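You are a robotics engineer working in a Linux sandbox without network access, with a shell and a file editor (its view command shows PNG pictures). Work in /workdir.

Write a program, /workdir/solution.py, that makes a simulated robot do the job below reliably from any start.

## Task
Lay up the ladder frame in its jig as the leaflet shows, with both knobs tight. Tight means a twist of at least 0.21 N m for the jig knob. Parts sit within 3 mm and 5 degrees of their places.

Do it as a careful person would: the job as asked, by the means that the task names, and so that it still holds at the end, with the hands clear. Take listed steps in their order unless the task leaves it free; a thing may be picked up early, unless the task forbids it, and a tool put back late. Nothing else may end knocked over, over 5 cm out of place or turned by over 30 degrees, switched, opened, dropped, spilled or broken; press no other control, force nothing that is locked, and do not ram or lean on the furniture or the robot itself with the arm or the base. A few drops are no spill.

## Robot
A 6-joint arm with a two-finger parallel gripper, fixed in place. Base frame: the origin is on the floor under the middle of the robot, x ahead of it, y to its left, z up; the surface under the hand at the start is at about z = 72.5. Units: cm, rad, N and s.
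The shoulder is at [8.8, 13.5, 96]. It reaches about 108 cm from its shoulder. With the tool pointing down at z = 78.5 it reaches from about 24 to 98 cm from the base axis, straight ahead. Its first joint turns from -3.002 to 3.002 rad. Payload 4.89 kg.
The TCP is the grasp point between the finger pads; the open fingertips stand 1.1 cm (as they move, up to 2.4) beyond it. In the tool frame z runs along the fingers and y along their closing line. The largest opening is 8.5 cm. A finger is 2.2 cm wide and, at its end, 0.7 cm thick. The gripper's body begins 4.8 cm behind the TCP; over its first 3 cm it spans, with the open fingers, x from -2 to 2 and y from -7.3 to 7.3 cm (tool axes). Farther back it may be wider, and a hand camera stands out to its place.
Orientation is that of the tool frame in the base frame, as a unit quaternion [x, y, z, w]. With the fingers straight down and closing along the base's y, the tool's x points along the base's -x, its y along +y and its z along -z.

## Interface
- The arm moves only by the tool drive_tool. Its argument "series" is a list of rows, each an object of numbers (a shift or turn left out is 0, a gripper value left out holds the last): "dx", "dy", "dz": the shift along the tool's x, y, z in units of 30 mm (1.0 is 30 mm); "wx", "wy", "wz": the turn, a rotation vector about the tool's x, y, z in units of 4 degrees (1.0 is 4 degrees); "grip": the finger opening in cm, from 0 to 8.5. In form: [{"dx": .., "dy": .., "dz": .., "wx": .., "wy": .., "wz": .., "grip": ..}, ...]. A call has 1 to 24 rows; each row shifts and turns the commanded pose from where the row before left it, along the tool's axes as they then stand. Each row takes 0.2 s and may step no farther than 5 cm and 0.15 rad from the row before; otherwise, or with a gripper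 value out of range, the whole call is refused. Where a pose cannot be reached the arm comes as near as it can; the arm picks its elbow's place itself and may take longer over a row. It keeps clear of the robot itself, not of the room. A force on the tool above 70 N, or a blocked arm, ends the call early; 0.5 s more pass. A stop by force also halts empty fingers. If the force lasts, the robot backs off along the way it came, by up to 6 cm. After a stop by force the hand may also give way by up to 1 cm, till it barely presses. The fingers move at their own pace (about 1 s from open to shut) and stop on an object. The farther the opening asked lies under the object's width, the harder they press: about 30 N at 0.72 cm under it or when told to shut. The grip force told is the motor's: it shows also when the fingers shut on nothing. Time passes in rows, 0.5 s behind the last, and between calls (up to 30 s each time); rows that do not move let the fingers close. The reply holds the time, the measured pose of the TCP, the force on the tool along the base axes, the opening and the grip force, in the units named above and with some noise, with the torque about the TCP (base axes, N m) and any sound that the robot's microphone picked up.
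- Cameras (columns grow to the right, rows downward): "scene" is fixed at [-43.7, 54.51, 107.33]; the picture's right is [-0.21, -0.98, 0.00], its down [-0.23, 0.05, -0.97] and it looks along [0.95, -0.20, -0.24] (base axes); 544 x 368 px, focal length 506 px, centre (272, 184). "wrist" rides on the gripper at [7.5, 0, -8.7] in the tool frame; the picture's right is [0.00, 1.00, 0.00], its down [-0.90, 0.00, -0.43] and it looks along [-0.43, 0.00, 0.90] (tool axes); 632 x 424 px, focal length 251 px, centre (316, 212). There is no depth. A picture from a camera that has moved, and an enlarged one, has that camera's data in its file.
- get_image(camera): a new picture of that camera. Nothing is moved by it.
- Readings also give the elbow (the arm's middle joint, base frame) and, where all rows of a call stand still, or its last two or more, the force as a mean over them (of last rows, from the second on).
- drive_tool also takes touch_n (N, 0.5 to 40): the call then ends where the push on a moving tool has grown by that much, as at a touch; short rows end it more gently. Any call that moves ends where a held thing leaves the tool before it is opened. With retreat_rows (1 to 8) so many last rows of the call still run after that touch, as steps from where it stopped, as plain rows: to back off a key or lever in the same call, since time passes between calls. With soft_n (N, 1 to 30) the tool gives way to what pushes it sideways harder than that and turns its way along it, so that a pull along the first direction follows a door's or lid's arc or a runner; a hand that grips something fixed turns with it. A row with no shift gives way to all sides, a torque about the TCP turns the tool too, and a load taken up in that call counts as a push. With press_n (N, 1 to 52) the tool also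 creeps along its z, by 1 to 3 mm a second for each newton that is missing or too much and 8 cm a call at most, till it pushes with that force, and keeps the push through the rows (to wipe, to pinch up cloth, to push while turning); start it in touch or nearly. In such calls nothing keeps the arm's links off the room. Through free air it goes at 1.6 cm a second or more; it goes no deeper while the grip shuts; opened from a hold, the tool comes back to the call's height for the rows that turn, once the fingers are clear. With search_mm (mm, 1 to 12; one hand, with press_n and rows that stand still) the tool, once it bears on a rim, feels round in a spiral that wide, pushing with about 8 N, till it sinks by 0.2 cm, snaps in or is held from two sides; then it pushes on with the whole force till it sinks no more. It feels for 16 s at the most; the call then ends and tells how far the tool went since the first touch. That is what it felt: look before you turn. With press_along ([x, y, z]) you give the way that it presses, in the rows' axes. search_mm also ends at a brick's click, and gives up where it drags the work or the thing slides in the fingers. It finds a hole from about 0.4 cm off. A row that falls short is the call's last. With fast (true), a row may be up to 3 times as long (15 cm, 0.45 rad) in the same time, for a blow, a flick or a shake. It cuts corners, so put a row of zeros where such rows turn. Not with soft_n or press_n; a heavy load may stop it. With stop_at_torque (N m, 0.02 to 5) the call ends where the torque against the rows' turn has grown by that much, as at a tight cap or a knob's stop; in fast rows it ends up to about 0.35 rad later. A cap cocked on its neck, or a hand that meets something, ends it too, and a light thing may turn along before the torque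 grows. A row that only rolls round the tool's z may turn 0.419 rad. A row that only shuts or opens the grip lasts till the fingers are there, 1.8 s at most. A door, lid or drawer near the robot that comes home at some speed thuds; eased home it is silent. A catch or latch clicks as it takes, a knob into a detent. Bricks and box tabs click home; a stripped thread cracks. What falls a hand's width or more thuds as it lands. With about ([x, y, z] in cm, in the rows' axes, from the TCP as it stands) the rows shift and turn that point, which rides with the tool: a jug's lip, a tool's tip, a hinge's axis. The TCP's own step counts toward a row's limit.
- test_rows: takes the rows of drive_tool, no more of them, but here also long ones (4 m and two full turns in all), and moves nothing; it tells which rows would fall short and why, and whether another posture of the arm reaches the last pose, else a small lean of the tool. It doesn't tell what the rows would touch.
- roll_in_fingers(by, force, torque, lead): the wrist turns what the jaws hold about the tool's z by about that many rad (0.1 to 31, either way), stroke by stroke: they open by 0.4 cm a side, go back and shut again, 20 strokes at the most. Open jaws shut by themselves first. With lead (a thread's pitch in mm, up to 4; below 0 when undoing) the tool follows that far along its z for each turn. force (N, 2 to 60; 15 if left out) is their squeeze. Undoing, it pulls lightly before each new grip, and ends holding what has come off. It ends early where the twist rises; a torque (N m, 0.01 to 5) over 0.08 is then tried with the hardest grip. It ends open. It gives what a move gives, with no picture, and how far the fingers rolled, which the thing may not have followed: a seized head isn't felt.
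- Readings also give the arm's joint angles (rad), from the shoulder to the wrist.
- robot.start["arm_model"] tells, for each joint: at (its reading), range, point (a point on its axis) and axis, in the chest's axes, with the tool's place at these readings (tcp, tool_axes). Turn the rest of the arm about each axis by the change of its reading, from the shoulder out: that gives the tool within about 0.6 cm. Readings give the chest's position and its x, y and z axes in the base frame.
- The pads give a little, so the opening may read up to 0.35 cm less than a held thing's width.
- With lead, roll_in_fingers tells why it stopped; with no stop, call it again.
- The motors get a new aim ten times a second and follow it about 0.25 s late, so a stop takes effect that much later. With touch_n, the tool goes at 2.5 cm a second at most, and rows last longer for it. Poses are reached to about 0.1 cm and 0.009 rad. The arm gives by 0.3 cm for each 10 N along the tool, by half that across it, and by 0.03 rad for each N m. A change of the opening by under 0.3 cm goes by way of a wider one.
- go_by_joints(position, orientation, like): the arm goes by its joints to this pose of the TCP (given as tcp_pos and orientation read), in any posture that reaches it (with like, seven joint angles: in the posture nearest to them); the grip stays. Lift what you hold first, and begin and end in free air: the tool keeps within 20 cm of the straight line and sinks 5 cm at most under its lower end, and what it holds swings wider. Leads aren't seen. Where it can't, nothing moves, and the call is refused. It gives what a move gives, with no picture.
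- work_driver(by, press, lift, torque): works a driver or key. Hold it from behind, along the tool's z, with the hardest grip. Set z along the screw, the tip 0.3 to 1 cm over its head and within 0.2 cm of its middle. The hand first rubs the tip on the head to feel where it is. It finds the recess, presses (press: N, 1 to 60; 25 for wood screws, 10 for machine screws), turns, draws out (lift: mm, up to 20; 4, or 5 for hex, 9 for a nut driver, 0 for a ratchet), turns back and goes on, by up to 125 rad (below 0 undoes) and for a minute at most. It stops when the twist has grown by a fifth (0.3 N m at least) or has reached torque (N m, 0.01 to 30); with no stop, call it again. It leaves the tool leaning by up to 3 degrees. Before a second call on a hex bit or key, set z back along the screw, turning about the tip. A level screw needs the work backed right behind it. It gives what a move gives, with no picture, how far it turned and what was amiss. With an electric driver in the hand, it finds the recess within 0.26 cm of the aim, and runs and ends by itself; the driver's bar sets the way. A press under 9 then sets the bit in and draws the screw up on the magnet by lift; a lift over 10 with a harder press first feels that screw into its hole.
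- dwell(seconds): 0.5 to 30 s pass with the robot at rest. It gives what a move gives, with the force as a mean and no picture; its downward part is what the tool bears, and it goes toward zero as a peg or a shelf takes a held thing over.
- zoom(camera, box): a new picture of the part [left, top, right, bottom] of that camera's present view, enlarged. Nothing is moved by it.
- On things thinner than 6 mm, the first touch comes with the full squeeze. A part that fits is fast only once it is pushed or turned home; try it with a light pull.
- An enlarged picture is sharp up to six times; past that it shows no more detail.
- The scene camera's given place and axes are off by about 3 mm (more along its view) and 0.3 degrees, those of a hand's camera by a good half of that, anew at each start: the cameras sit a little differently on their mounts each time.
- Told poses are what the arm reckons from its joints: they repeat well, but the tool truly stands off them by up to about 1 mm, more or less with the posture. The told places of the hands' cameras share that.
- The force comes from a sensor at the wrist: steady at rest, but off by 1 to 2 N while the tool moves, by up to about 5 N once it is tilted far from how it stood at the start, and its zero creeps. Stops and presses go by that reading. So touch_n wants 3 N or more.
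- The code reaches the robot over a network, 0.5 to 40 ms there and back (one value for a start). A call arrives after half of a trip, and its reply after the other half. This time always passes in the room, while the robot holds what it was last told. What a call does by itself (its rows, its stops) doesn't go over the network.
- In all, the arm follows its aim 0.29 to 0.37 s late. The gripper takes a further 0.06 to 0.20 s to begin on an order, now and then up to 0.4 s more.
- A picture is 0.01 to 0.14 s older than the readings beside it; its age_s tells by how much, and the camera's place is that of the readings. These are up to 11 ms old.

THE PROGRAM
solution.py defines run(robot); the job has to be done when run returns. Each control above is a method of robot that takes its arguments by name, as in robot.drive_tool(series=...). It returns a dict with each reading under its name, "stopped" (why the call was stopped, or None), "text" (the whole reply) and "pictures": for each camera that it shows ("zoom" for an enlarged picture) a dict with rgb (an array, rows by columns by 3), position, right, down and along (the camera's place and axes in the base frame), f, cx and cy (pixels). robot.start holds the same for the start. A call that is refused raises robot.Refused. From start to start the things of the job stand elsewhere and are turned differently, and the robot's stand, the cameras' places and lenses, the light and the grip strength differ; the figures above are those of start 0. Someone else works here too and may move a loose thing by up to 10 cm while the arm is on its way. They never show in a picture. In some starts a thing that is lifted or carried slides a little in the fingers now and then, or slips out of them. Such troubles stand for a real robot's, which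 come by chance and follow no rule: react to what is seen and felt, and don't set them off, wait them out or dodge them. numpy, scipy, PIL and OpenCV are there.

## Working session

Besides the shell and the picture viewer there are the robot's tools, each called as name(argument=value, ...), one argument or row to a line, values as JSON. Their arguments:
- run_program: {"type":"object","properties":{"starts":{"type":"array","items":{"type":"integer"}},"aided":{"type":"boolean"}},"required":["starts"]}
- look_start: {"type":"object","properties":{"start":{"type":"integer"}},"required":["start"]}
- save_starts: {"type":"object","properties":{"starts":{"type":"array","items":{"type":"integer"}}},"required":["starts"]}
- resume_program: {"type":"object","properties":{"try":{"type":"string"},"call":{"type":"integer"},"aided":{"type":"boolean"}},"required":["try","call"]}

Start 0 reads:
time_s: 0.0
tcp_pos: [61.35, 2.26, 100.09]
orientation: [0.0, 1.0, 0.0, 0.0]
force: [0.0, 0.0, 0.0]
moment: [0.0, 0.0, 0.0]
finger_gap: 8.51
grasp_force: 0.1
joint angles: [-0.204, 0.166, 0.0, 1.759, 1.925, 1.571, -0.204]
elbow: [13.0, -0.68, 137.91]
chest position: [0.0, 0.0, 96.01]
chest axes: [[1.0, 0.0, 0.0], [0.0, 1.0, 0.0], [0.0, 0.0, 1.0]]
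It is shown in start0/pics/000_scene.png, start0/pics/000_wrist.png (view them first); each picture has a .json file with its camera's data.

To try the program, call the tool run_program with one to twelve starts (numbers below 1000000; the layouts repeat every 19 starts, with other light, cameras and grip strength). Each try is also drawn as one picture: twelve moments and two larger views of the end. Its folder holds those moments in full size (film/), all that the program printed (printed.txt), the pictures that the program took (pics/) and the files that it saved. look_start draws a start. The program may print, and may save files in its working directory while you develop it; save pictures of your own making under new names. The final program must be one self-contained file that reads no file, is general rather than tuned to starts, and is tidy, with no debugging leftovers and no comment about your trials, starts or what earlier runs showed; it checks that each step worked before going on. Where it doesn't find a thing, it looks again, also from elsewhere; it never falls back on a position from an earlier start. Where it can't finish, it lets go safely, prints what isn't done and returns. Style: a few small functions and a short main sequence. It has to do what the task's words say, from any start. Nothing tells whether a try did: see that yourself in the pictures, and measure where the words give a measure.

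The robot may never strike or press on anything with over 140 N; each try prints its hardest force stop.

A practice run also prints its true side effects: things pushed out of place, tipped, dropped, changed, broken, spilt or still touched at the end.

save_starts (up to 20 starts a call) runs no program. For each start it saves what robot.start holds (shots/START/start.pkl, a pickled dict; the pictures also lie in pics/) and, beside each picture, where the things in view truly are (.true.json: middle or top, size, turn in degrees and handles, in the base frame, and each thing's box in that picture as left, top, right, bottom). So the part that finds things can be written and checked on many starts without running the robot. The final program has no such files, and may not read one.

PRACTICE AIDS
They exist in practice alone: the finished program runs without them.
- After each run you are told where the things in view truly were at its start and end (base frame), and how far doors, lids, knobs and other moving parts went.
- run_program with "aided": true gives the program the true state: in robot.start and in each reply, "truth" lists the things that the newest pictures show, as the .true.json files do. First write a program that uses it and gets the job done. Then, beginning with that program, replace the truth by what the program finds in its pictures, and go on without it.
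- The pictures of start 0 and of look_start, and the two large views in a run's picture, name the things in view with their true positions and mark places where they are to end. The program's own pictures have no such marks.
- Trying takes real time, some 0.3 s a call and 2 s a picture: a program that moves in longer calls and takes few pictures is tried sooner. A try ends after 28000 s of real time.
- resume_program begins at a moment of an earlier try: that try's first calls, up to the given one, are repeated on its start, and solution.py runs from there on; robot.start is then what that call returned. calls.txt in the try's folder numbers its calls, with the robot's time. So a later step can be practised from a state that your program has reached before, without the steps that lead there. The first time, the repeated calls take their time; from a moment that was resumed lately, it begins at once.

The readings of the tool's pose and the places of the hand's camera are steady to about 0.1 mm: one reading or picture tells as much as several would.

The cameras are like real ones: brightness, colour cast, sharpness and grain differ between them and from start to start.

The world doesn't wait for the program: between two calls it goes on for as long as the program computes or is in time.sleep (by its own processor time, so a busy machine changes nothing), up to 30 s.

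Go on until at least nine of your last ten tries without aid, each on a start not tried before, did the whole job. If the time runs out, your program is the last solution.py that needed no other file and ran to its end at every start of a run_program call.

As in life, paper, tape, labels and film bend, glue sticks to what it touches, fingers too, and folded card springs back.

```bash
cd /workdir; ls -laR . | head -50; cat start0/pics/*.json; nproc; free -g; python3 -V
```

```text
.:
total 16
drwxr-xr-x  4 agent agent 4096 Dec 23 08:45 .
drwxr-xr-x 22 root  root  4096 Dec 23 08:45 ..
drwxr-xr-x  2 agent agent 4096 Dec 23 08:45 pics
drwxr-xr-x  3 agent agent 4096 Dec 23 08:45 start0

./pics:
total 8
drwxr-xr-x 2 agent agent 4096 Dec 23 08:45 .
drwxr-xr-x 4 agent agent 4096 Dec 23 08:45 ..

./start0:
total 12
drwxr-xr-x 3 agent agent 4096 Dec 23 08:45 .
drwxr-xr-x 4 agent agent 4096 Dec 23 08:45 ..
drwxr-xr-x 2 agent agent 4096 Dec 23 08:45 pics

./start0/pics:
total 712
drwxr-xr-x 2 agent agent   4096 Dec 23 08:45 .
drwxr-xr-x 3 agent agent   4096 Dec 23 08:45 ..
-rw-r--r-- 1 agent agent    197 Jan  1  1970 000_scene.json
-rw-r--r-- 1 agent agent 333953 Jan  1  1970 000_scene.png
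-rw-r--r-- 1 agent agent    189 Jan  1  1970 000_wrist.json
-rw-r--r-- 1 agent agent 373787 Jan  1  1970 000_wrist.png
{"position": [-43.7, 54.51, 107.33], "right": [-0.2104, -0.9776, 0.0], "down": [-0.2305, 0.0496, -0.9718], "along": [0.9501, -0.2044, -0.2358], "f": 505.5, "cx": 272.0, "cy": 184.0, "age_s": 0.049}{"position": [53.87, 2.23, 108.8], "right": [-0.0007, 1.0, -0.0003], "down": [0.9037, 0.0008, 0.4282], "along": [0.4282, 0.0, -0.9037], "f": 251.2, "cx": 316.0, "cy": 212.0, "age_s": 0.043}2
               total        used        free      shared  buff/cache   available
Mem:               3           0           3           0           0           3
Swap:              0           0           0
Python 3.13.15
```

View /workdir/start0/pics/000_scene.png

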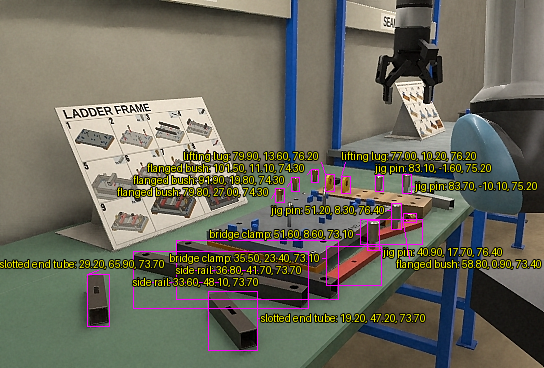

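View /workdir/start0/pics/000_wrist.png

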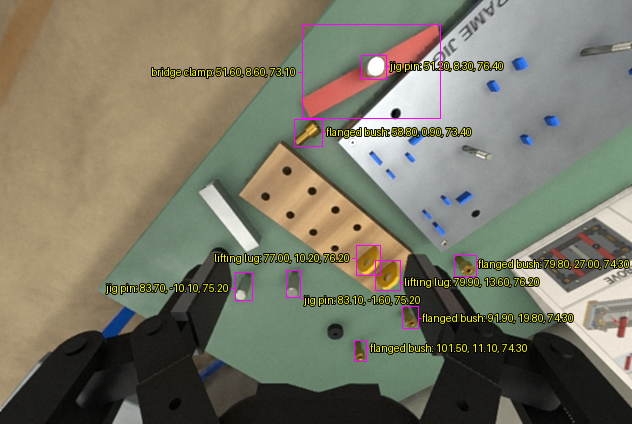

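save_starts(
  starts=[0,1,2,3,4,5,6,7,8,9,10,11,12,13,14,15,16,17,18],
)

```text
shots/0: start.pkl, pics/000_scene.true.json, pics/000_wrist.true.json
shots/1: start.pkl, pics/000_scene.true.json, pics/000_wrist.true.json
shots/2: start.pkl, pics/000_scene.true.json, pics/000_wrist.true.json
shots/3: start.pkl, pics/000_scene.true.json, pics/000_wrist.true.json
shots/4: start.pkl, pics/000_scene.true.json, pics/000_wrist.true.json
shots/5: start.pkl, pics/000_scene.true.json, pics/000_wrist.true.json
shots/6: start.pkl, pics/000_scene.true.json, pics/000_wrist.true.json
shots/7: start.pkl, pics/000_scene.true.json, pics/000_wrist.true.json
shots/8: start.pkl, pics/000_scene.true.json, pics/000_wrist.true.json
shots/9: start.pkl, pics/000_scene.true.json, pics/000_wrist.true.json
shots/10: start.pkl, pics/000_scene.true.json, pics/000_wrist.true.json
shots/11: start.pkl, pics/000_scene.true.json, pics/000_wrist.true.json
shots/12: start.pkl, pics/000_scene.true.json, pics/000_wrist.true.json
shots/13: start.pkl, pics/000_scene.true.json, pics/000_wrist.true.json
shots/14: start.pkl, pics/000_scene.true.json, pics/000_wrist.true.json
shots/15: start.pkl, pics/000_scene.true.json, pics/000_wrist.true.json
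shots/16: start.pkl, pics/000_scene.true.json, pics/000_wrist.true.json
shots/17: start.pkl, pics/000_scene.true.json, pics/000_wrist.true.json
shots/18: start.pkl, pics/000_scene.true.json, pics/000_wrist.true.json
```

```bash
cd /workdir; cat > solution.py <<'EOF'
def run(robot):
    print({k:v for k,v in robot.start.items() if k!='pictures'})
    r=robot.zoom(camera='scene', box=[50,90,250,250])
    print(r['text'])
    for b in ([55,95,145,175],[135,90,235,170],[70,160,165,250],[145,155,250,240]):
        robot.zoom(camera='scene', box=b)
    robot.zoom(camera='scene', box=[200,150,440,320])
EOF
```

```text
(no output)
```

run_program(
  starts=[0],
  aided=true,
)

```text
start 0: the program ran to its end; ended at 0 s after 6 calls; force stops 0; side effects: none; picture: runs/002_start0/film.png
truly, at the start (base frame, cm): jig pin middle [83.7, -10.1, 75.2], turned 90.0 degrees; flanged bush middle [91.9, 19.8, 74.3], turned 36.0 degrees; jig pin middle [40.9, 17.7, 76.4], turned -141.0 degrees; flanged bush middle [79.8, 27.0, 74.3], turned 153.0 degrees; jig pin middle [83.1, -1.6, 75.2], turned -2.0 degrees; flanged bush middle [58.8, 0.9, 73.4], turned 59.0 degrees; jig pin middle [51.2, 8.3, 76.4], turned -49.0 degrees; flanged bush middle [101.5, 11.1, 74.3], turned 18.0 degrees; side rail middle [36.8, 41.7, 73.7], turned 45.0 degrees; slotted end tube middle [19.2, 47.2, 73.7], turned 15.0 degrees; lifting lug middle [77.0, 10.2, 76.2], turned -41.0 degrees; bridge clamp middle [35.5, 23.4, 73.1], turned -47.0 degrees; side rail middle [33.6, 48.1, 73.7], turned 51.0 degrees; slotted end tube middle [29.2, 65.9, 73.7], turned -171.0 degrees; lifting lug middle [79.9, 13.6, 76.2], turned -41.0 degrees; bridge clamp middle [51.6, 8.6, 73.1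], turned -63.0 degrees
truly, at the end (base frame, cm): jig pin middle [83.7, -10.1, 75.2], turned 90.0 degrees; flanged bush middle [91.9, 19.8, 74.3], turned 36.0 degrees; jig pin middle [40.9, 17.7, 76.4], turned -141.0 degrees; flanged bush middle [79.8, 27.0, 74.3], turned 153.0 degrees; jig pin middle [83.1, -1.6, 75.2], turned -2.0 degrees; flanged bush middle [58.8, 0.9, 73.4], turned 59.0 degrees; jig pin middle [51.2, 8.3, 76.4], turned -49.0 degrees; flanged bush middle [101.5, 11.1, 74.3], turned 18.0 degrees; side rail middle [36.8, 41.7, 73.7], turned 45.0 degrees; slotted end tube middle [19.2, 47.2, 73.7], turned 15.0 degrees; lifting lug middle [77.0, 10.2, 76.2], turned -41.0 degrees; bridge clamp middle [35.5, 23.4, 73.1], turned -47.0 degrees; side rail middle [33.6, 48.1, 73.7], turned 51.0 degrees; slotted end tube middle [29.2, 65.9, 73.7], turned -171.0 degrees; lifting lug middle [79.9, 13.6, 76.2], turned -41.0 degrees; bridge clamp middle [51.6, 8.6, 73.1], turned -63.0 degrees
'name': 'flanged bush', 'centre': [79.8, 27.0, 74.3], 'size': [2.1, 2.1, 3.7], 'yaw': 153.0, 'tilt': 0, 'foot_top_z': [72.5, 76.2]}, {'name': 'jig pin', 'centre': [83.1, -1.6, 75.2], 'size': [2.0, 2.0, 5.4], 'yaw': -2.0, 'tilt': 0, 'foot_top_z': [72.5, 77.9]}, {'name': 'flanged bush', 'centre': [58.8, 0.9, 73.4], 'size': [2.1, 2.1, 3.7], 'yaw': 59.0, 'tilt': 82, 'foot_top_z': [71.8, 75.0]}, {'name': 'jig pin', 'centre': [51.2, 8.3, 76.4], 'size': [2.0, 2.0, 5.4], 'yaw': -49.0, 'tilt': 0, 'foot_top_z': [73.7, 79.1]}, {'name': 'flanged bush', 'centre': [101.5, 11.1, 74.3], 'size': [2.1, 2.1, 3.7], 'yaw': 18.0, 'tilt': 0, 'foot_top_z': [72.5, 76.2]}, {'name': 'side rail', 'centre': [36.8, 41.7, 73.7], 'size': [32.0, 2.5, 2.5], 'yaw': 45.0, 'tilt': 0, 'foot_top_z': [72.5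, 75.0]}, {'name': 'slotted end tube', 'centre': [19.2, 47.2, 73.7], 'size': [11.9, 2.5, 2.5], 'yaw': 15.0, 'tilt': 0, 'foot_top_z': [72.5, 75.0]}, {'name': 'lifting lug', 'centre': [77.0, 10.2, 76.2], 'size': [4.2, 0.6, 6.3], 'yaw': -41.0, 'tilt': 0, 'foot_top_z': [73.1, 79.4]}, {'name': 'bridge clamp', 'centre': [35.5, 23.4, 73.1], 'size': [17.6, 2.5, 1.2], 'yaw': -47.0, 'tilt': 0, 'foot_top_z': [72.5, 73.7]}, {'name': 'side rail', 'centre': [33.6, 48.1, 73.7], 'size': [32.0, 2.5, 2.5], 'yaw': 51.0, 'tilt': 0, 'foot_top_z': [72.5, 75.0]}, {'name': 'slotted end tube', 'centre': [29.2, 65.9, 73.7], 'size': [11.9, 2.5, 2.5], 'yaw': -171.0, 'tilt': 0, 'foot_top_z': [72.5, 75.0]}, {'name': 'lifting lug', 'centre': [79.9, 13.6, 76.2], 'size': [4.2, 0.6, 6.3], 'yaw': -41.0, 'tilt': 0, 'foot_top_z': [73.1, 79.4]}, {'name': 'bridge clamp', 'centre': [51.6, 8.6, 73.1], 'size': [17.6, 2.5, 1.2], 'yaw': -63.0, 'tilt': 0, 'foot_top_z': [72.5, 73.7]}], 'arm_model': {'at': [-0.20368, 0.16563, 0.0, 1.75982, 1.92457, 1.57097, -0.20385], 'range': [[-2.96706, 2.96706], [-1.65806, 1.95477], [0.0, 0.0], [0.03491, 2.86234], [-1.15192, 4.76475], [-2.96706, 2.96706], [-3.05433, 3.05433]], 'point': [[6.0, 0.0, 0.0], [8.79, 13.51, 0.0], [8.79, 13.51, 0.0], [13.0, -0.73, 41.92], [49.0, -8.16, 28.31], [51.57, 4.27, 28.31], [61.36, 2.25, 18.3]], 'axis': [[0.0, 0.0, 1.0], [0.2022, 0.9793, 0.0], [0.0, 0.0, 0.0], [0.2022, 0.9793, 0.0], [-0.2022, -0.9793, 0.0], [-0.9793, 0.2022, 0.0008], [-0.0008, 0.0, -1.0]], 'slides': [False, False, False, False, False, False, False], 'tcp': [61.35, 2.25, 4.1], 'tool_axes': [[-1.0, -0.0002, 0.0008], [-0.0002, 1.0, 0.0], [-0.0008, 0.0, -1.0]]}}
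2.30 times; it has an f, cx and cy of its own
```

```bash
cd /workdir; ls -R runs | head -60; cat runs/002_start0/printed.txt | head -c 9000; cat runs/002_start0/calls.txt; cat shots/0/pics/000_scene.true.json
```

```text
runs:
002_start0

runs/002_start0:
calls.txt
film
film.png
pics
printed.txt
solution.py

runs/002_start0/film:
00_0s.png
01_0s.png
02_0s.png
03_0s.png
04_0s.png
05_0s.png
06_0s.png
07_0s.png
08_0s.png
09_0s.png
10_0s.png
11_0s.png

runs/002_start0/pics:
000_scene.json
000_scene.png
000_wrist.json
000_wrist.png
001_zoom.json
001_zoom.png
002_zoom.json
002_zoom.png
003_zoom.json
003_zoom.png
004_zoom.json
004_zoom.png
005_zoom.json
005_zoom.png
006_zoom.json
006_zoom.png
{'stopped': None, 'text': 'time_s: 0.0\ntcp_pos: [61.35, 2.26, 100.09]\norientation: [0.0, 1.0, 0.0, 0.0]\nforce: [0.0, 0.0, 0.0]\nmoment: [0.0, 0.0, 0.0]\nfinger_gap: 8.51\ngrasp_force: 0.1\njoint angles: [-0.204, 0.166, 0.0, 1.759, 1.925, 1.571, -0.204]\nelbow: [13.0, -0.68, 137.91]\nchest position: [0.0, 0.0, 96.01]\nchest axes: [[1.0, 0.0, 0.0], [0.0, 1.0, 0.0], [0.0, 0.0, 1.0]]', 'time_s': 0.0, 'tcp_pos': [61.35, 2.26, 100.09], 'orientation': [0.0, 1.0, 0.0, 0.0], 'force': [0.0, 0.0, 0.0], 'moment': [0.0, 0.0, 0.0], 'finger_gap': 8.51, 'grasp_force': 0.1, 'joint angles': [-0.204, 0.166, 0.0, 1.759, 1.925, 1.571, -0.204], 'elbow': [13.0, -0.68, 137.91], 'chest position': [0.0, 0.0, 96.01], 'chest axes': [[1.0, 0.0, 0.0], [0.0, 1.0, 0.0], [0.0, 0.0, 1.0]], 'truth': [{'name': 'jig pin', 'centre': [83.7, -10.1, 75.2], 'size': [2.0, 2.0, 5.4], 'yaw': 90.0, 'tilt': 0, 'foot_top_z': [72.5, 77.9]}, {'name': 'flanged bush', 'centre': [91.9, 19.8, 74.3], 'size': [2.1, 2.1, 3.7], 'yaw': 36.0, 'tilt': 0, 'foot_top_z': [72.5, 76.2]}, {'name': 'jig pin', 'centre': [40.9, 17.7, 76.4], 'size': [2.0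, 2.0, 5.4], 'yaw': -141.0, 'tilt': 0, 'foot_top_z': [73.7, 79.1]}, {'name': 'flanged bush', 'centre': [79.8, 27.0, 74.3], 'size': [2.1, 2.1, 3.7], 'yaw': 153.0, 'tilt': 0, 'foot_top_z': [72.5, 76.2]}, {'name': 'jig pin', 'centre': [83.1, -1.6, 75.2], 'size': [2.0, 2.0, 5.4], 'yaw': -2.0, 'tilt': 0, 'foot_top_z': [72.5, 77.9]}, {'name': 'flanged bush', 'centre': [58.8, 0.9, 73.4], 'size': [2.1, 2.1, 3.7], 'yaw': 59.0, 'tilt': 82, 'foot_top_z': [71.8, 75.0]}, {'name': 'jig pin', 'centre': [51.2, 8.3, 76.4], 'size': [2.0, 2.0, 5.4], 'yaw': -49.0, 'tilt': 0, 'foot_top_z': [73.7, 79.1]}, {'name': 'flanged bush', 'centre': [101.5, 11.1, 74.3], 'size': [2.1, 2.1, 3.7], 'yaw': 18.0, 'tilt': 0, 'foot_top_z': [72.5, 76.2]}, {'name': 'side rail', 'centre': [36.8, 41.7, 73.7], 'size': [32.0, 2.5, 2.5], 'yaw': 45.0, 'tilt': 0, 'foot_top_z': [72.5, 75.0]}, {'name': 'slotted end tube', 'centre': [19.2, 47.2, 73.7], 'size': [11.9, 2.5, 2.5], 'yaw': 15.0, 'tilt': 0, 'foot_top_z': [72.5, 75.0]}, {'name': 'lifting lug', 'centre': [77.0, 10.2, 76.2], 'size': [4.2, 0.6, 6.3], 'yaw': -41.0, 'tilt': 0, 'foot_top_z': [73.1, 79.4]}, {'name': 'bridge clamp', 'centre': [35.5, 23.4, 73.1], 'size': [17.6, 2.5, 1.2], 'yaw': -47.0, 'tilt': 0, 'foot_top_z': [72.5, 73.7]}, {'name': 'side rail', 'centre': [33.6, 48.1, 73.7], 'size': [32.0, 2.5, 2.5], 'yaw': 51.0, 'tilt': 0, 'foot_top_z': [72.5, 75.0]}, {'name': 'slotted end tube', 'centre': [29.2, 65.9, 73.7], 'size': [11.9, 2.5, 2.5], 'yaw': -171.0, 'tilt': 0, 'foot_top_z': [72.5, 75.0]}, {'name': 'lifting lug', 'centre': [79.9, 13.6, 76.2], 'size': [4.2, 0.6, 6.3], 'yaw': -41.0, 'tilt': 0, 'foot_top_z': [73.1, 79.4]}, {'name': 'bridge clamp', 'centre': [51.6, 8.6, 73.1], 'size': [17.6, 2.5, 1.2], 'yaw': -63.0, 'tilt': 0, 'foot_top_z': [72.5, 73.7]}],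 'arm_model': {'at': [-0.20368, 0.16563, 0.0, 1.75982, 1.92457, 1.57097, -0.20385], 'range': [[-2.96706, 2.96706], [-1.65806, 1.95477], [0.0, 0.0], [0.03491, 2.86234], [-1.15192, 4.76475], [-2.96706, 2.96706], [-3.05433, 3.05433]], 'point': [[6.0, 0.0, 0.0], [8.79, 13.51, 0.0], [8.79, 13.51, 0.0], [13.0, -0.73, 41.92], [49.0, -8.16, 28.31], [51.57, 4.27, 28.31], [61.36, 2.25, 18.3]], 'axis': [[0.0, 0.0, 1.0], [0.2022, 0.9793, 0.0], [0.0, 0.0, 0.0], [0.2022, 0.9793, 0.0], [-0.2022, -0.9793, 0.0], [-0.9793, 0.2022, 0.0008], [-0.0008, 0.0, -1.0]], 'slides': [False, False, False, False, False, False, False], 'tcp': [61.35, 2.25, 4.1], 'tool_axes': [[-1.0, -0.0002, 0.0008], [-0.0002, 1.0, 0.0], [-0.0008, 0.0, -1.0]]}}
2.30 times; it has an f, cx and cy of its own
1 0.0 s zoom
2 0.1 s zoom
3 0.1 s zoom
4 0.2 s zoom
5 0.2 s zoom
6 0.2 s zoom
{"time_s": 0.0, "things": [{"name": "jig pin", "centre": [83.7, -10.1, 75.2], "size": [2.0, 2.0, 5.4], "yaw": 90.0, "tilt": 0, "foot_top_z": [72.5, 77.9], "box": [402, 174, 411, 193]}, {"name": "flanged bush", "centre": [91.9, 19.8, 74.3], "size": [2.1, 2.1, 3.7], "yaw": 36.0, "tilt": 0, "foot_top_z": [72.5, 76.2], "box": [291, 177, 299, 191]}, {"name": "jig pin", "centre": [40.9, 17.7, 76.4], "size": [2.0, 2.0, 5.4], "yaw": -141.0, "tilt": 0, "foot_top_z": [73.7, 79.1], "box": [367, 220, 379, 250]}, {"name": "flanged bush", "centre": [79.8, 27.0, 74.3], "size": [2.1, 2.1, 3.7], "yaw": 153.0, "tilt": 0, "foot_top_z": [72.5, 76.2], "box": [275, 188, 284, 202]}, {"name": "jig pin", "centre": [83.1, -1.6, 75.2], "size": [2.0, 2.0, 5.4], "yaw": -2.0, "tilt": 0, "foot_top_z": [72.5, 77.9], "box": [375, 175, 383, 191]}, {"name": "flanged bush", "centre": [58.8, 0.9, 73.4], "size": [2.1, 2.1, 3.7], "yaw": 59.0, "tilt": 82, "foot_top_z": [71.8, 75.0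], "box": [403, 213, 416, 222]}, {"name": "jig pin", "centre": [51.2, 8.3, 76.4], "size": [2.0, 2.0, 5.4], "yaw": -49.0, "tilt": 0, "foot_top_z": [73.7, 79.1], "box": [391, 203, 401, 229]}, {"name": "flanged bush", "centre": [101.5, 11.1, 74.3], "size": [2.1, 2.1, 3.7], "yaw": 18.0, "tilt": 0, "foot_top_z": [72.5, 76.2], "box": [311, 169, 318, 182]}, {"name": "side rail", "centre": [36.8, 41.7, 73.7], "size": [32.0, 2.5, 2.5], "yaw": 45.0, "tilt": 0, "foot_top_z": [72.5, 75.0], "box": [176, 240, 338, 299]}, {"name": "slotted end tube", "centre": [19.2, 47.2, 73.7], "size": [11.9, 2.5, 2.5], "yaw": 15.0, "tilt": 0, "foot_top_z": [72.5, 75.0], "box": [208, 291, 257, 350]}, {"name": "lifting lug", "centre": [77.0, 10.2, 76.2], "size": [4.2, 0.6, 6.3], "yaw": -41.0, "tilt": 0, "foot_top_z": [73.1, 79.4], "box": [341, 176, 350, 193]}, {"name": "bridge clamp", "centre": [35.5, 23.4, 73.1], "size": [17.6, 2.5, 1.2], "yaw": -47.0, "tilt": 0, "foot_top_z": [72.5, 73.7], "box": [326, 246, 381, 285]}, {"name": "side rail", "centre": [33.6, 48.1, 73.7], "size": [32.0, 2.5, 2.5], "yaw": 51.0, "tilt": 0, "foot_top_z": [72.5, 75.0], "box": [133, 251, 308, 308]}, {"name": "slotted end tube", "centre": [29.2, 65.9, 73.7], "size": [11.9, 2.5, 2.5], "yaw": -171.0, "tilt": 0, "foot_top_z": [72.5, 75.0], "box": [87, 274, 109, 326]}, {"name": "lifting lug", "centre": [79.9, 13.6, 76.2], "size": [4.2, 0.6, 6.3], "yaw": -41.0, "tilt": 0, "foot_top_z": [73.1, 79.4], "box": [325, 174, 334, 191]}, {"name": "bridge clamp", "centre": [51.6, 8.6, 73.1], "size": [17.6, 2.5, 1.2], "yaw": -63.0, "tilt": 0, "foot_top_z": [72.5, 73.7], "box": [360, 219, 422, 244]}]}
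```

View /workdir/runs/002_start0/film.png

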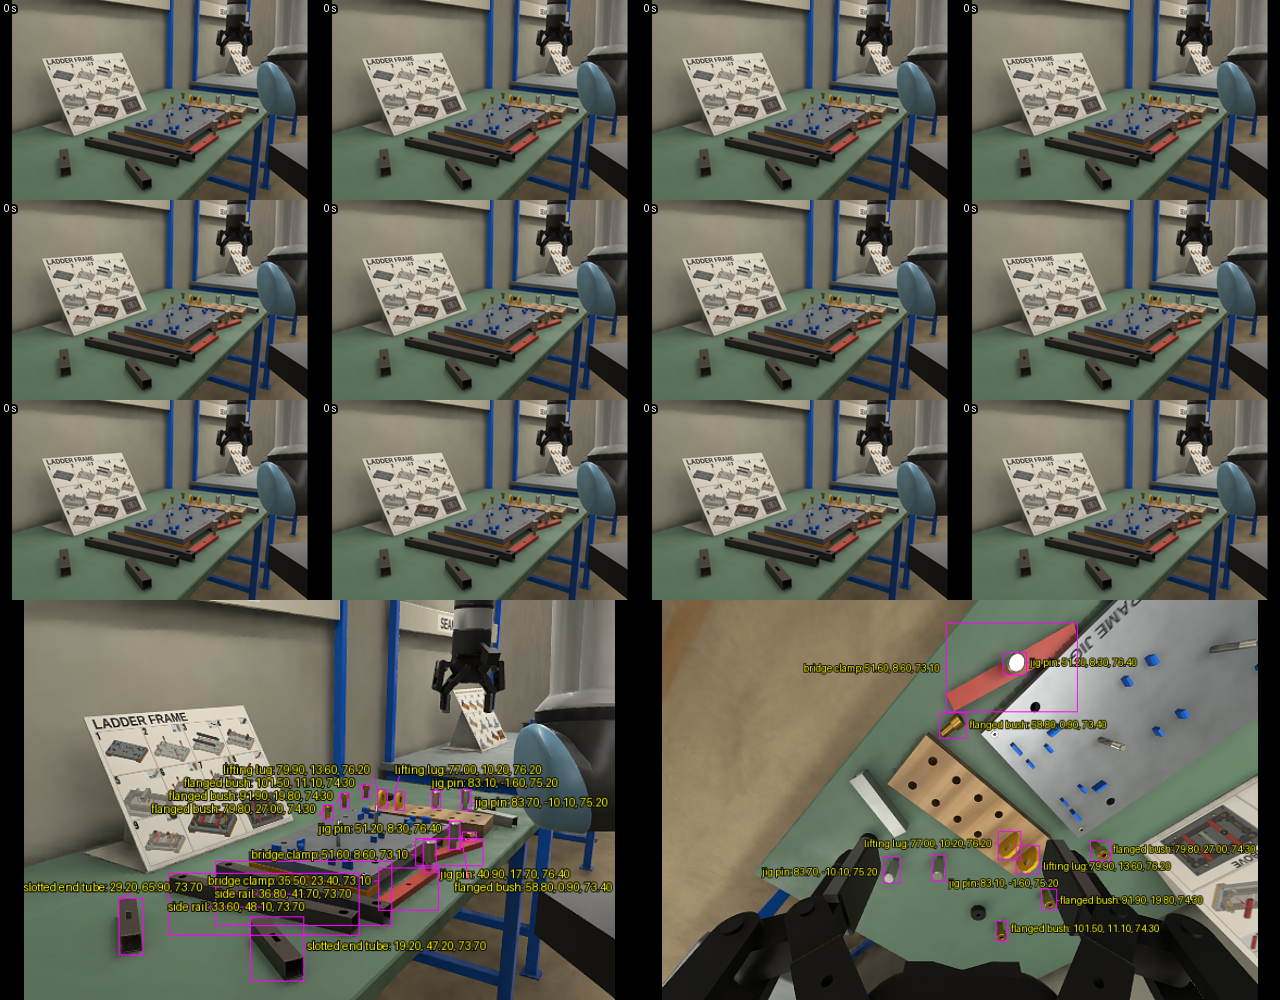

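View /workdir/runs/002_start0/pics/001_zoom.png

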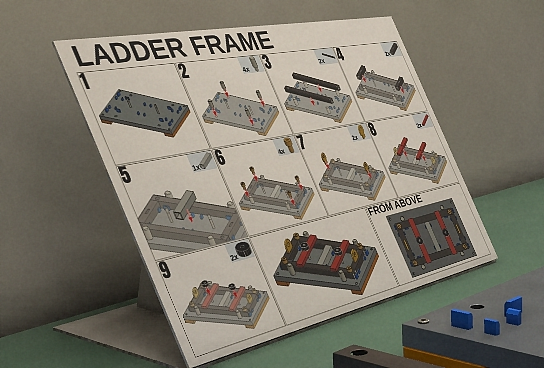

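View /workdir/runs/002_start0/pics/002_zoom.png

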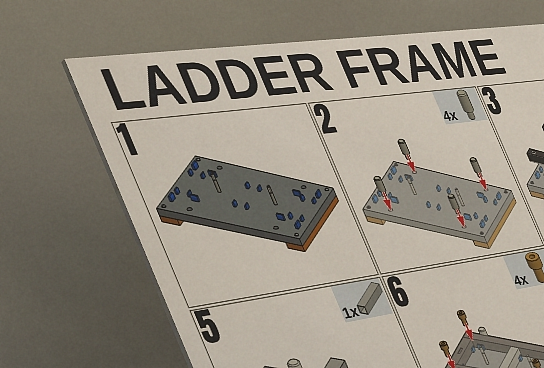

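View /workdir/runs/002_start0/pics/006_zoom.png

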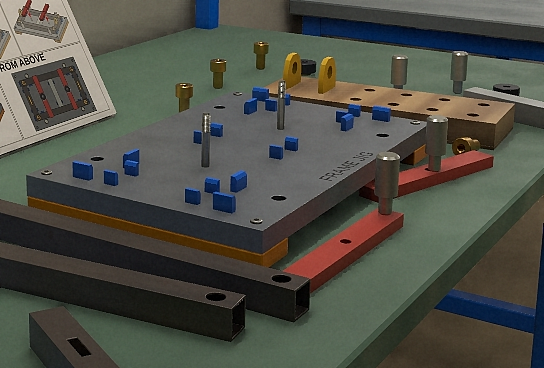

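```bash
cd /workdir; ls shots/1 shots/1/pics; cat > /tmp/m.py <<'EOF'
import pickle, numpy as np, cv2, json
for g in range(5):
    rows=[]
    for s in range(g*4,min(19,g*4+4)):
        d=pickle.load(open(f'shots/{s}/start.pkl','rb'))
        a=d['pictures']['scene']['rgb']; b=d['pictures']['wrist']['rgb']
        a=cv2.resize(a,(int(a.shape[1]*424/a.shape[0]),424)); b=cv2.resize(b,(632,424))
        r=np.hstack([cv2.resize(a,(627,424)),b]).copy()
        cv2.putText(r,str(s),(5,25),0,1,(255,255,0),2)
        rows.append(r)
        print(s,d['tcp_pos'],d['orientation'],d['joint angles'],d['chest position'],[ (k,v['rgb'].shape,np.round(v['position'],1),np.round(v['along'],2),v['f']) for k,v in d['pictures'].items()])
    cv2.imwrite(f'/tmp/g{g}.png',np.vstack(rows)[:,:,::-1])
EOF
python3 /tmp/m.py; pip list 2>/dev/null
```

```text
shots/1:
pics
start.pkl

shots/1/pics:
000_scene.json
000_scene.png
000_scene.true.json
000_wrist.json
000_wrist.png
000_wrist.true.json
0 [61.35, 2.26, 100.09] [0.0, 1.0, 0.0, 0.0] [-0.204, 0.166, 0.0, 1.759, 1.925, 1.571, -0.204] [0.0, 0.0, 96.01] [('scene', (368, 544, 3), array([-43.7,  54.5, 107.3]), array([ 0.95, -0.2 , -0.24]), 505.5), ('wrist', (424, 632, 3), array([ 53.9,   2.2, 108.8]), array([ 0.43,  0.  , -0.9 ]), 251.2)]
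1 [59.69, -10.26, 102.52] [0.0, 1.0, 0.0, 0.0] [-0.436, 0.129, 0.0, 1.737, 1.866, 1.571, -0.436] [-0.0, -0.01, 96.01] [('scene', (368, 544, 3), array([ 75.8, -62.5, 113.5]), array([-0.26,  0.91, -0.31]), 493.6), ('wrist', (424, 632, 3), array([ 52.1, -10.3, 111.2]), array([ 0.43, -0.  , -0.9 ]), 251.2)]
2 [35.59, 33.43, 106.61] [0.0, 1.0, 0.0, 0.0] [0.541, -0.14, 0.0, 1.897, 1.758, 1.571, 0.541] [0.0, 0.02, 96.0] [('scene', (368, 544, 3), array([-48.,  53., 114.]), array([ 0.93, -0.12, -0.34]), 428.1), ('wrist', (424, 632, 3), array([ 28.1,  33.5, 115.3]), array([ 0.43,  0.  , -0.9 ]), 251.2)]
3 [23.16, 39.26, 110.25] [0.0, 1.0, 0.0, 0.0] [0.841, -0.197, 0.0, 1.852, 1.653, 1.571, 0.841] [-0.01, 0.01, 95.98] [('scene', (368, 544, 3), array([104.6, -54.1, 123.1]), array([-0.43,  0.8 , -0.43]), 421.5), ('wrist', (424, 632, 3), array([ 15.7,  39.4, 118.9]), array([ 0.43,  0.  , -0.9 ]), 251.2)]
4 [45.68, -10.05, 108.44] [0.0, 1.0, 0.0, 0.0] [-0.581, -0.244, 0.0, 1.932, 1.689, 1.571, -0.581] [-0.02, 0.0, 96.01] [('scene', (368, 544, 3), array([-63.6,  99.8, 122.7]), array([ 0.85, -0.45, -0.29]), 505.5), ('wrist', (424, 632, 3), array([ 38.2, -10.1, 117.1]), array([ 0.43,  0.  , -0.9 ]), 251.2)]
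5 [46.91, 22.04, 108.58] [-0.001, 1.0, 0.0, 0.001] [0.202, -0.103, 0.0, 1.815, 1.712, 1.571, 0.201] [0.01, 0.01, 96.0] [('scene', (368, 544, 3), array([ 85.9, -55.6, 126.1]), array([-0.18,  0.88, -0.44]), 454.3), ('wrist', (424, 632, 3), array([ 39.4,  22. , 117.3]), array([ 0.43, -0.  , -0.9 ]), 251.2)]
6 [54.41, 13.49, 100.74] [0.0, 1.0, 0.0, 0.0] [0.002, 0.038, 0.0, 1.885, 1.923, 1.571, 0.002] [0.01, -0.0, 96.0] [('scene', (368, 544, 3), array([ 97.3, -48.5, 109.4]), array([-0.47,  0.84, -0.28]), 461.8), ('wrist', (424, 632, 3), array([ 46.9,  13.5, 109.4]), array([ 0.43,  0.  , -0.9 ]), 251.2)]
7 [56.66, -8.5, 110.53] [0.0, 1.0, 0.0, 0.0] [-0.431, 0.014, 0.0, 1.653, 1.667, 1.571, -0.429] [0.01, 0.0, 96.02] [('scene', (368, 544, 3), array([ 74. , -64.2, 110. ]), array([-0.17,  0.95, -0.27]), 488.8), ('wrist', (424, 632, 3), array([ 49.1,  -8.6, 119.2]), array([ 0.43,  0.  , -0.9 ]), 251.2)]
8 [50.06, 20.99, 107.69] [0.0, 1.0, 0.0, 0.0] [0.166, -0.04, 0.0, 1.78, 1.74, 1.571, 0.166] [0.01, 0.03, 96.01] [('scene', (368, 544, 3), array([ 79.6, -48.6, 128.4]), array([-0.23,  0.84, -0.5 ]), 404.2), ('wrist', (424, 632, 3), array([ 42.6,  21. , 116.4]), array([ 0.43,  0.  , -0.9 ]), 251.2)]
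9 [51.67, -8.6, 101.18] [0.0, 1.0, 0.0, 0.0] [-0.478, -0.058, 0.0, 1.969, 1.911, 1.571, -0.478] [0.02, -0.01, 95.99] [('scene', (368, 544, 3), array([-58.8,  99.5, 143.2]), array([ 0.77, -0.43, -0.47]), 505.5), ('wrist', (424, 632, 3), array([ 44.2,  -8.6, 109.9]), array([ 0.43,  0.  , -0.9 ]), 251.2)]
10 [16.97, 42.64, 100.75] [0.0, 1.0, 0.0, 0.0] [1.011, -0.117, 0.0, 2.032, 1.915, 1.571, 1.009] [0.01, -0.02, 96.0] [('scene', (368, 544, 3), array([103.5, -47.7, 133.2]), array([-0.42,  0.74, -0.53]), 410.7), ('wrist', (424, 632, 3), array([  9.4,  42.6, 109.4]), array([ 0.43,  0.  , -0.9 ]), 251.2)]
11 [28.74, 47.46, 104.83] [-0.001, 1.0, -0.001, 0.0] [0.866, 0.068, 0.0, 1.745, 1.812, 1.571, 0.866] [0.01, 0.0, 95.99] [('scene', (368, 544, 3), array([104.7, -83.1, 134. ]), array([-0.39,  0.84, -0.38]), 505.5), ('wrist', (424, 632, 3), array([ 21.3,  47.5, 113.5]), array([ 0.43, -0.  , -0.9 ]), 251.2)]
12 [33.55, 35.0, 110.6] [0.0, 1.0, 0.0, 0.001] [0.599, -0.157, 0.0, 1.808, 1.655, 1.571, 0.599] [-0.02, 0.01, 96.01] [('scene', (368, 544, 3), array([-39.4,  77.4, 126.9]), array([ 0.84, -0.32, -0.43]), 473.3), ('wrist', (424, 632, 3), array([ 26. ,  35. , 119.3]), array([ 0.43,  0.  , -0.9 ]), 251.2)]
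13 [27.72, 44.09, 106.0] [0.0, 1.0, 0.0, 0.0] [0.838, -0.024, 0.0, 1.808, 1.784, 1.571, 0.836] [-0.01, 0.01, 96.01] [('scene', (368, 544, 3), array([ 91.2, -57.3, 114.6]), array([-0.25,  0.9 , -0.35]), 425.3), ('wrist', (424, 632, 3), array([ 20.2,  44.1, 114.7]), array([ 0.43,  0.  , -0.9 ]), 251.2)]
14 [42.47, -15.95, 103.89] [0.0, 1.0, 0.0, 0.0] [-0.754, -0.253, 0.0, 2.056, 1.805, 1.573, -0.754] [-0.0, 0.01, 96.0] [('scene', (368, 544, 3), array([ 92.1, -62.9, 120.8]), array([-0.34,  0.84, -0.41]), 416.6), ('wrist', (424, 632, 3), array([ 35. , -16. , 112.6]), array([ 0.43,  0.  , -0.9 ]), 251.2)]
15 [31.07, 48.96, 100.81] [0.0, 1.0, 0.0, -0.001] [0.852, 0.15, 0.0, 1.758, 1.908, 1.571, 0.85] [-0.0, 0.0, 96.01] [('scene', (368, 544, 3), array([ 79.2, -56.7, 119.4]), array([-0.26,  0.88, -0.41]), 417.7), ('wrist', (424, 632, 3), array([ 23.6,  48.9, 109.5]), array([ 0.43,  0.  , -0.9 ]), 251.2)]
16 [55.52, -7.19, 108.3] [-0.002, 1.0, -0.001, -0.002] [-0.414, -0.01, 0.0, 1.735, 1.721, 1.573, -0.417] [0.01, 0.0, 95.99] [('scene', (368, 544, 3), array([-46.6,  50.8, 107.7]), array([ 0.97, -0.09, -0.22]), 474.5), ('wrist', (424, 632, 3), array([ 48.1,  -7.2, 117. ]), array([ 0.43,  0.  , -0.9 ]), 251.2)]
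17 [53.08, 0.64, 108.34] [0.0, 1.0, 0.0, 0.001] [-0.276, -0.087, 0.0, 1.806, 1.721, 1.571, -0.276] [0.02, -0.0, 96.0] [('scene', (368, 544, 3), array([ 60.5, -56.2, 126.3]), array([ 0.03,  0.88, -0.47]), 420.2), ('wrist', (424, 632, 3), array([ 45.5,   0.6, 117. ]), array([ 0.43,  0.  , -0.9 ]), 251.2)]
18 [46.37, 32.75, 109.86] [0.0, 1.0, 0.0, 0.0] [0.421, 0.03, 0.0, 1.655, 1.684, 1.571, 0.421] [-0.01, -0.0, 96.0] [('scene', (368, 544, 3), array([-38.9,  49.4, 117.6]), array([ 0.92, -0.19, -0.35]), 466.4), ('wrist', (424, 632, 3), array([ 38.9,  32.8, 118.5]), array([ 0.43,  0.  , -0.9 ]), 251.2)]
```

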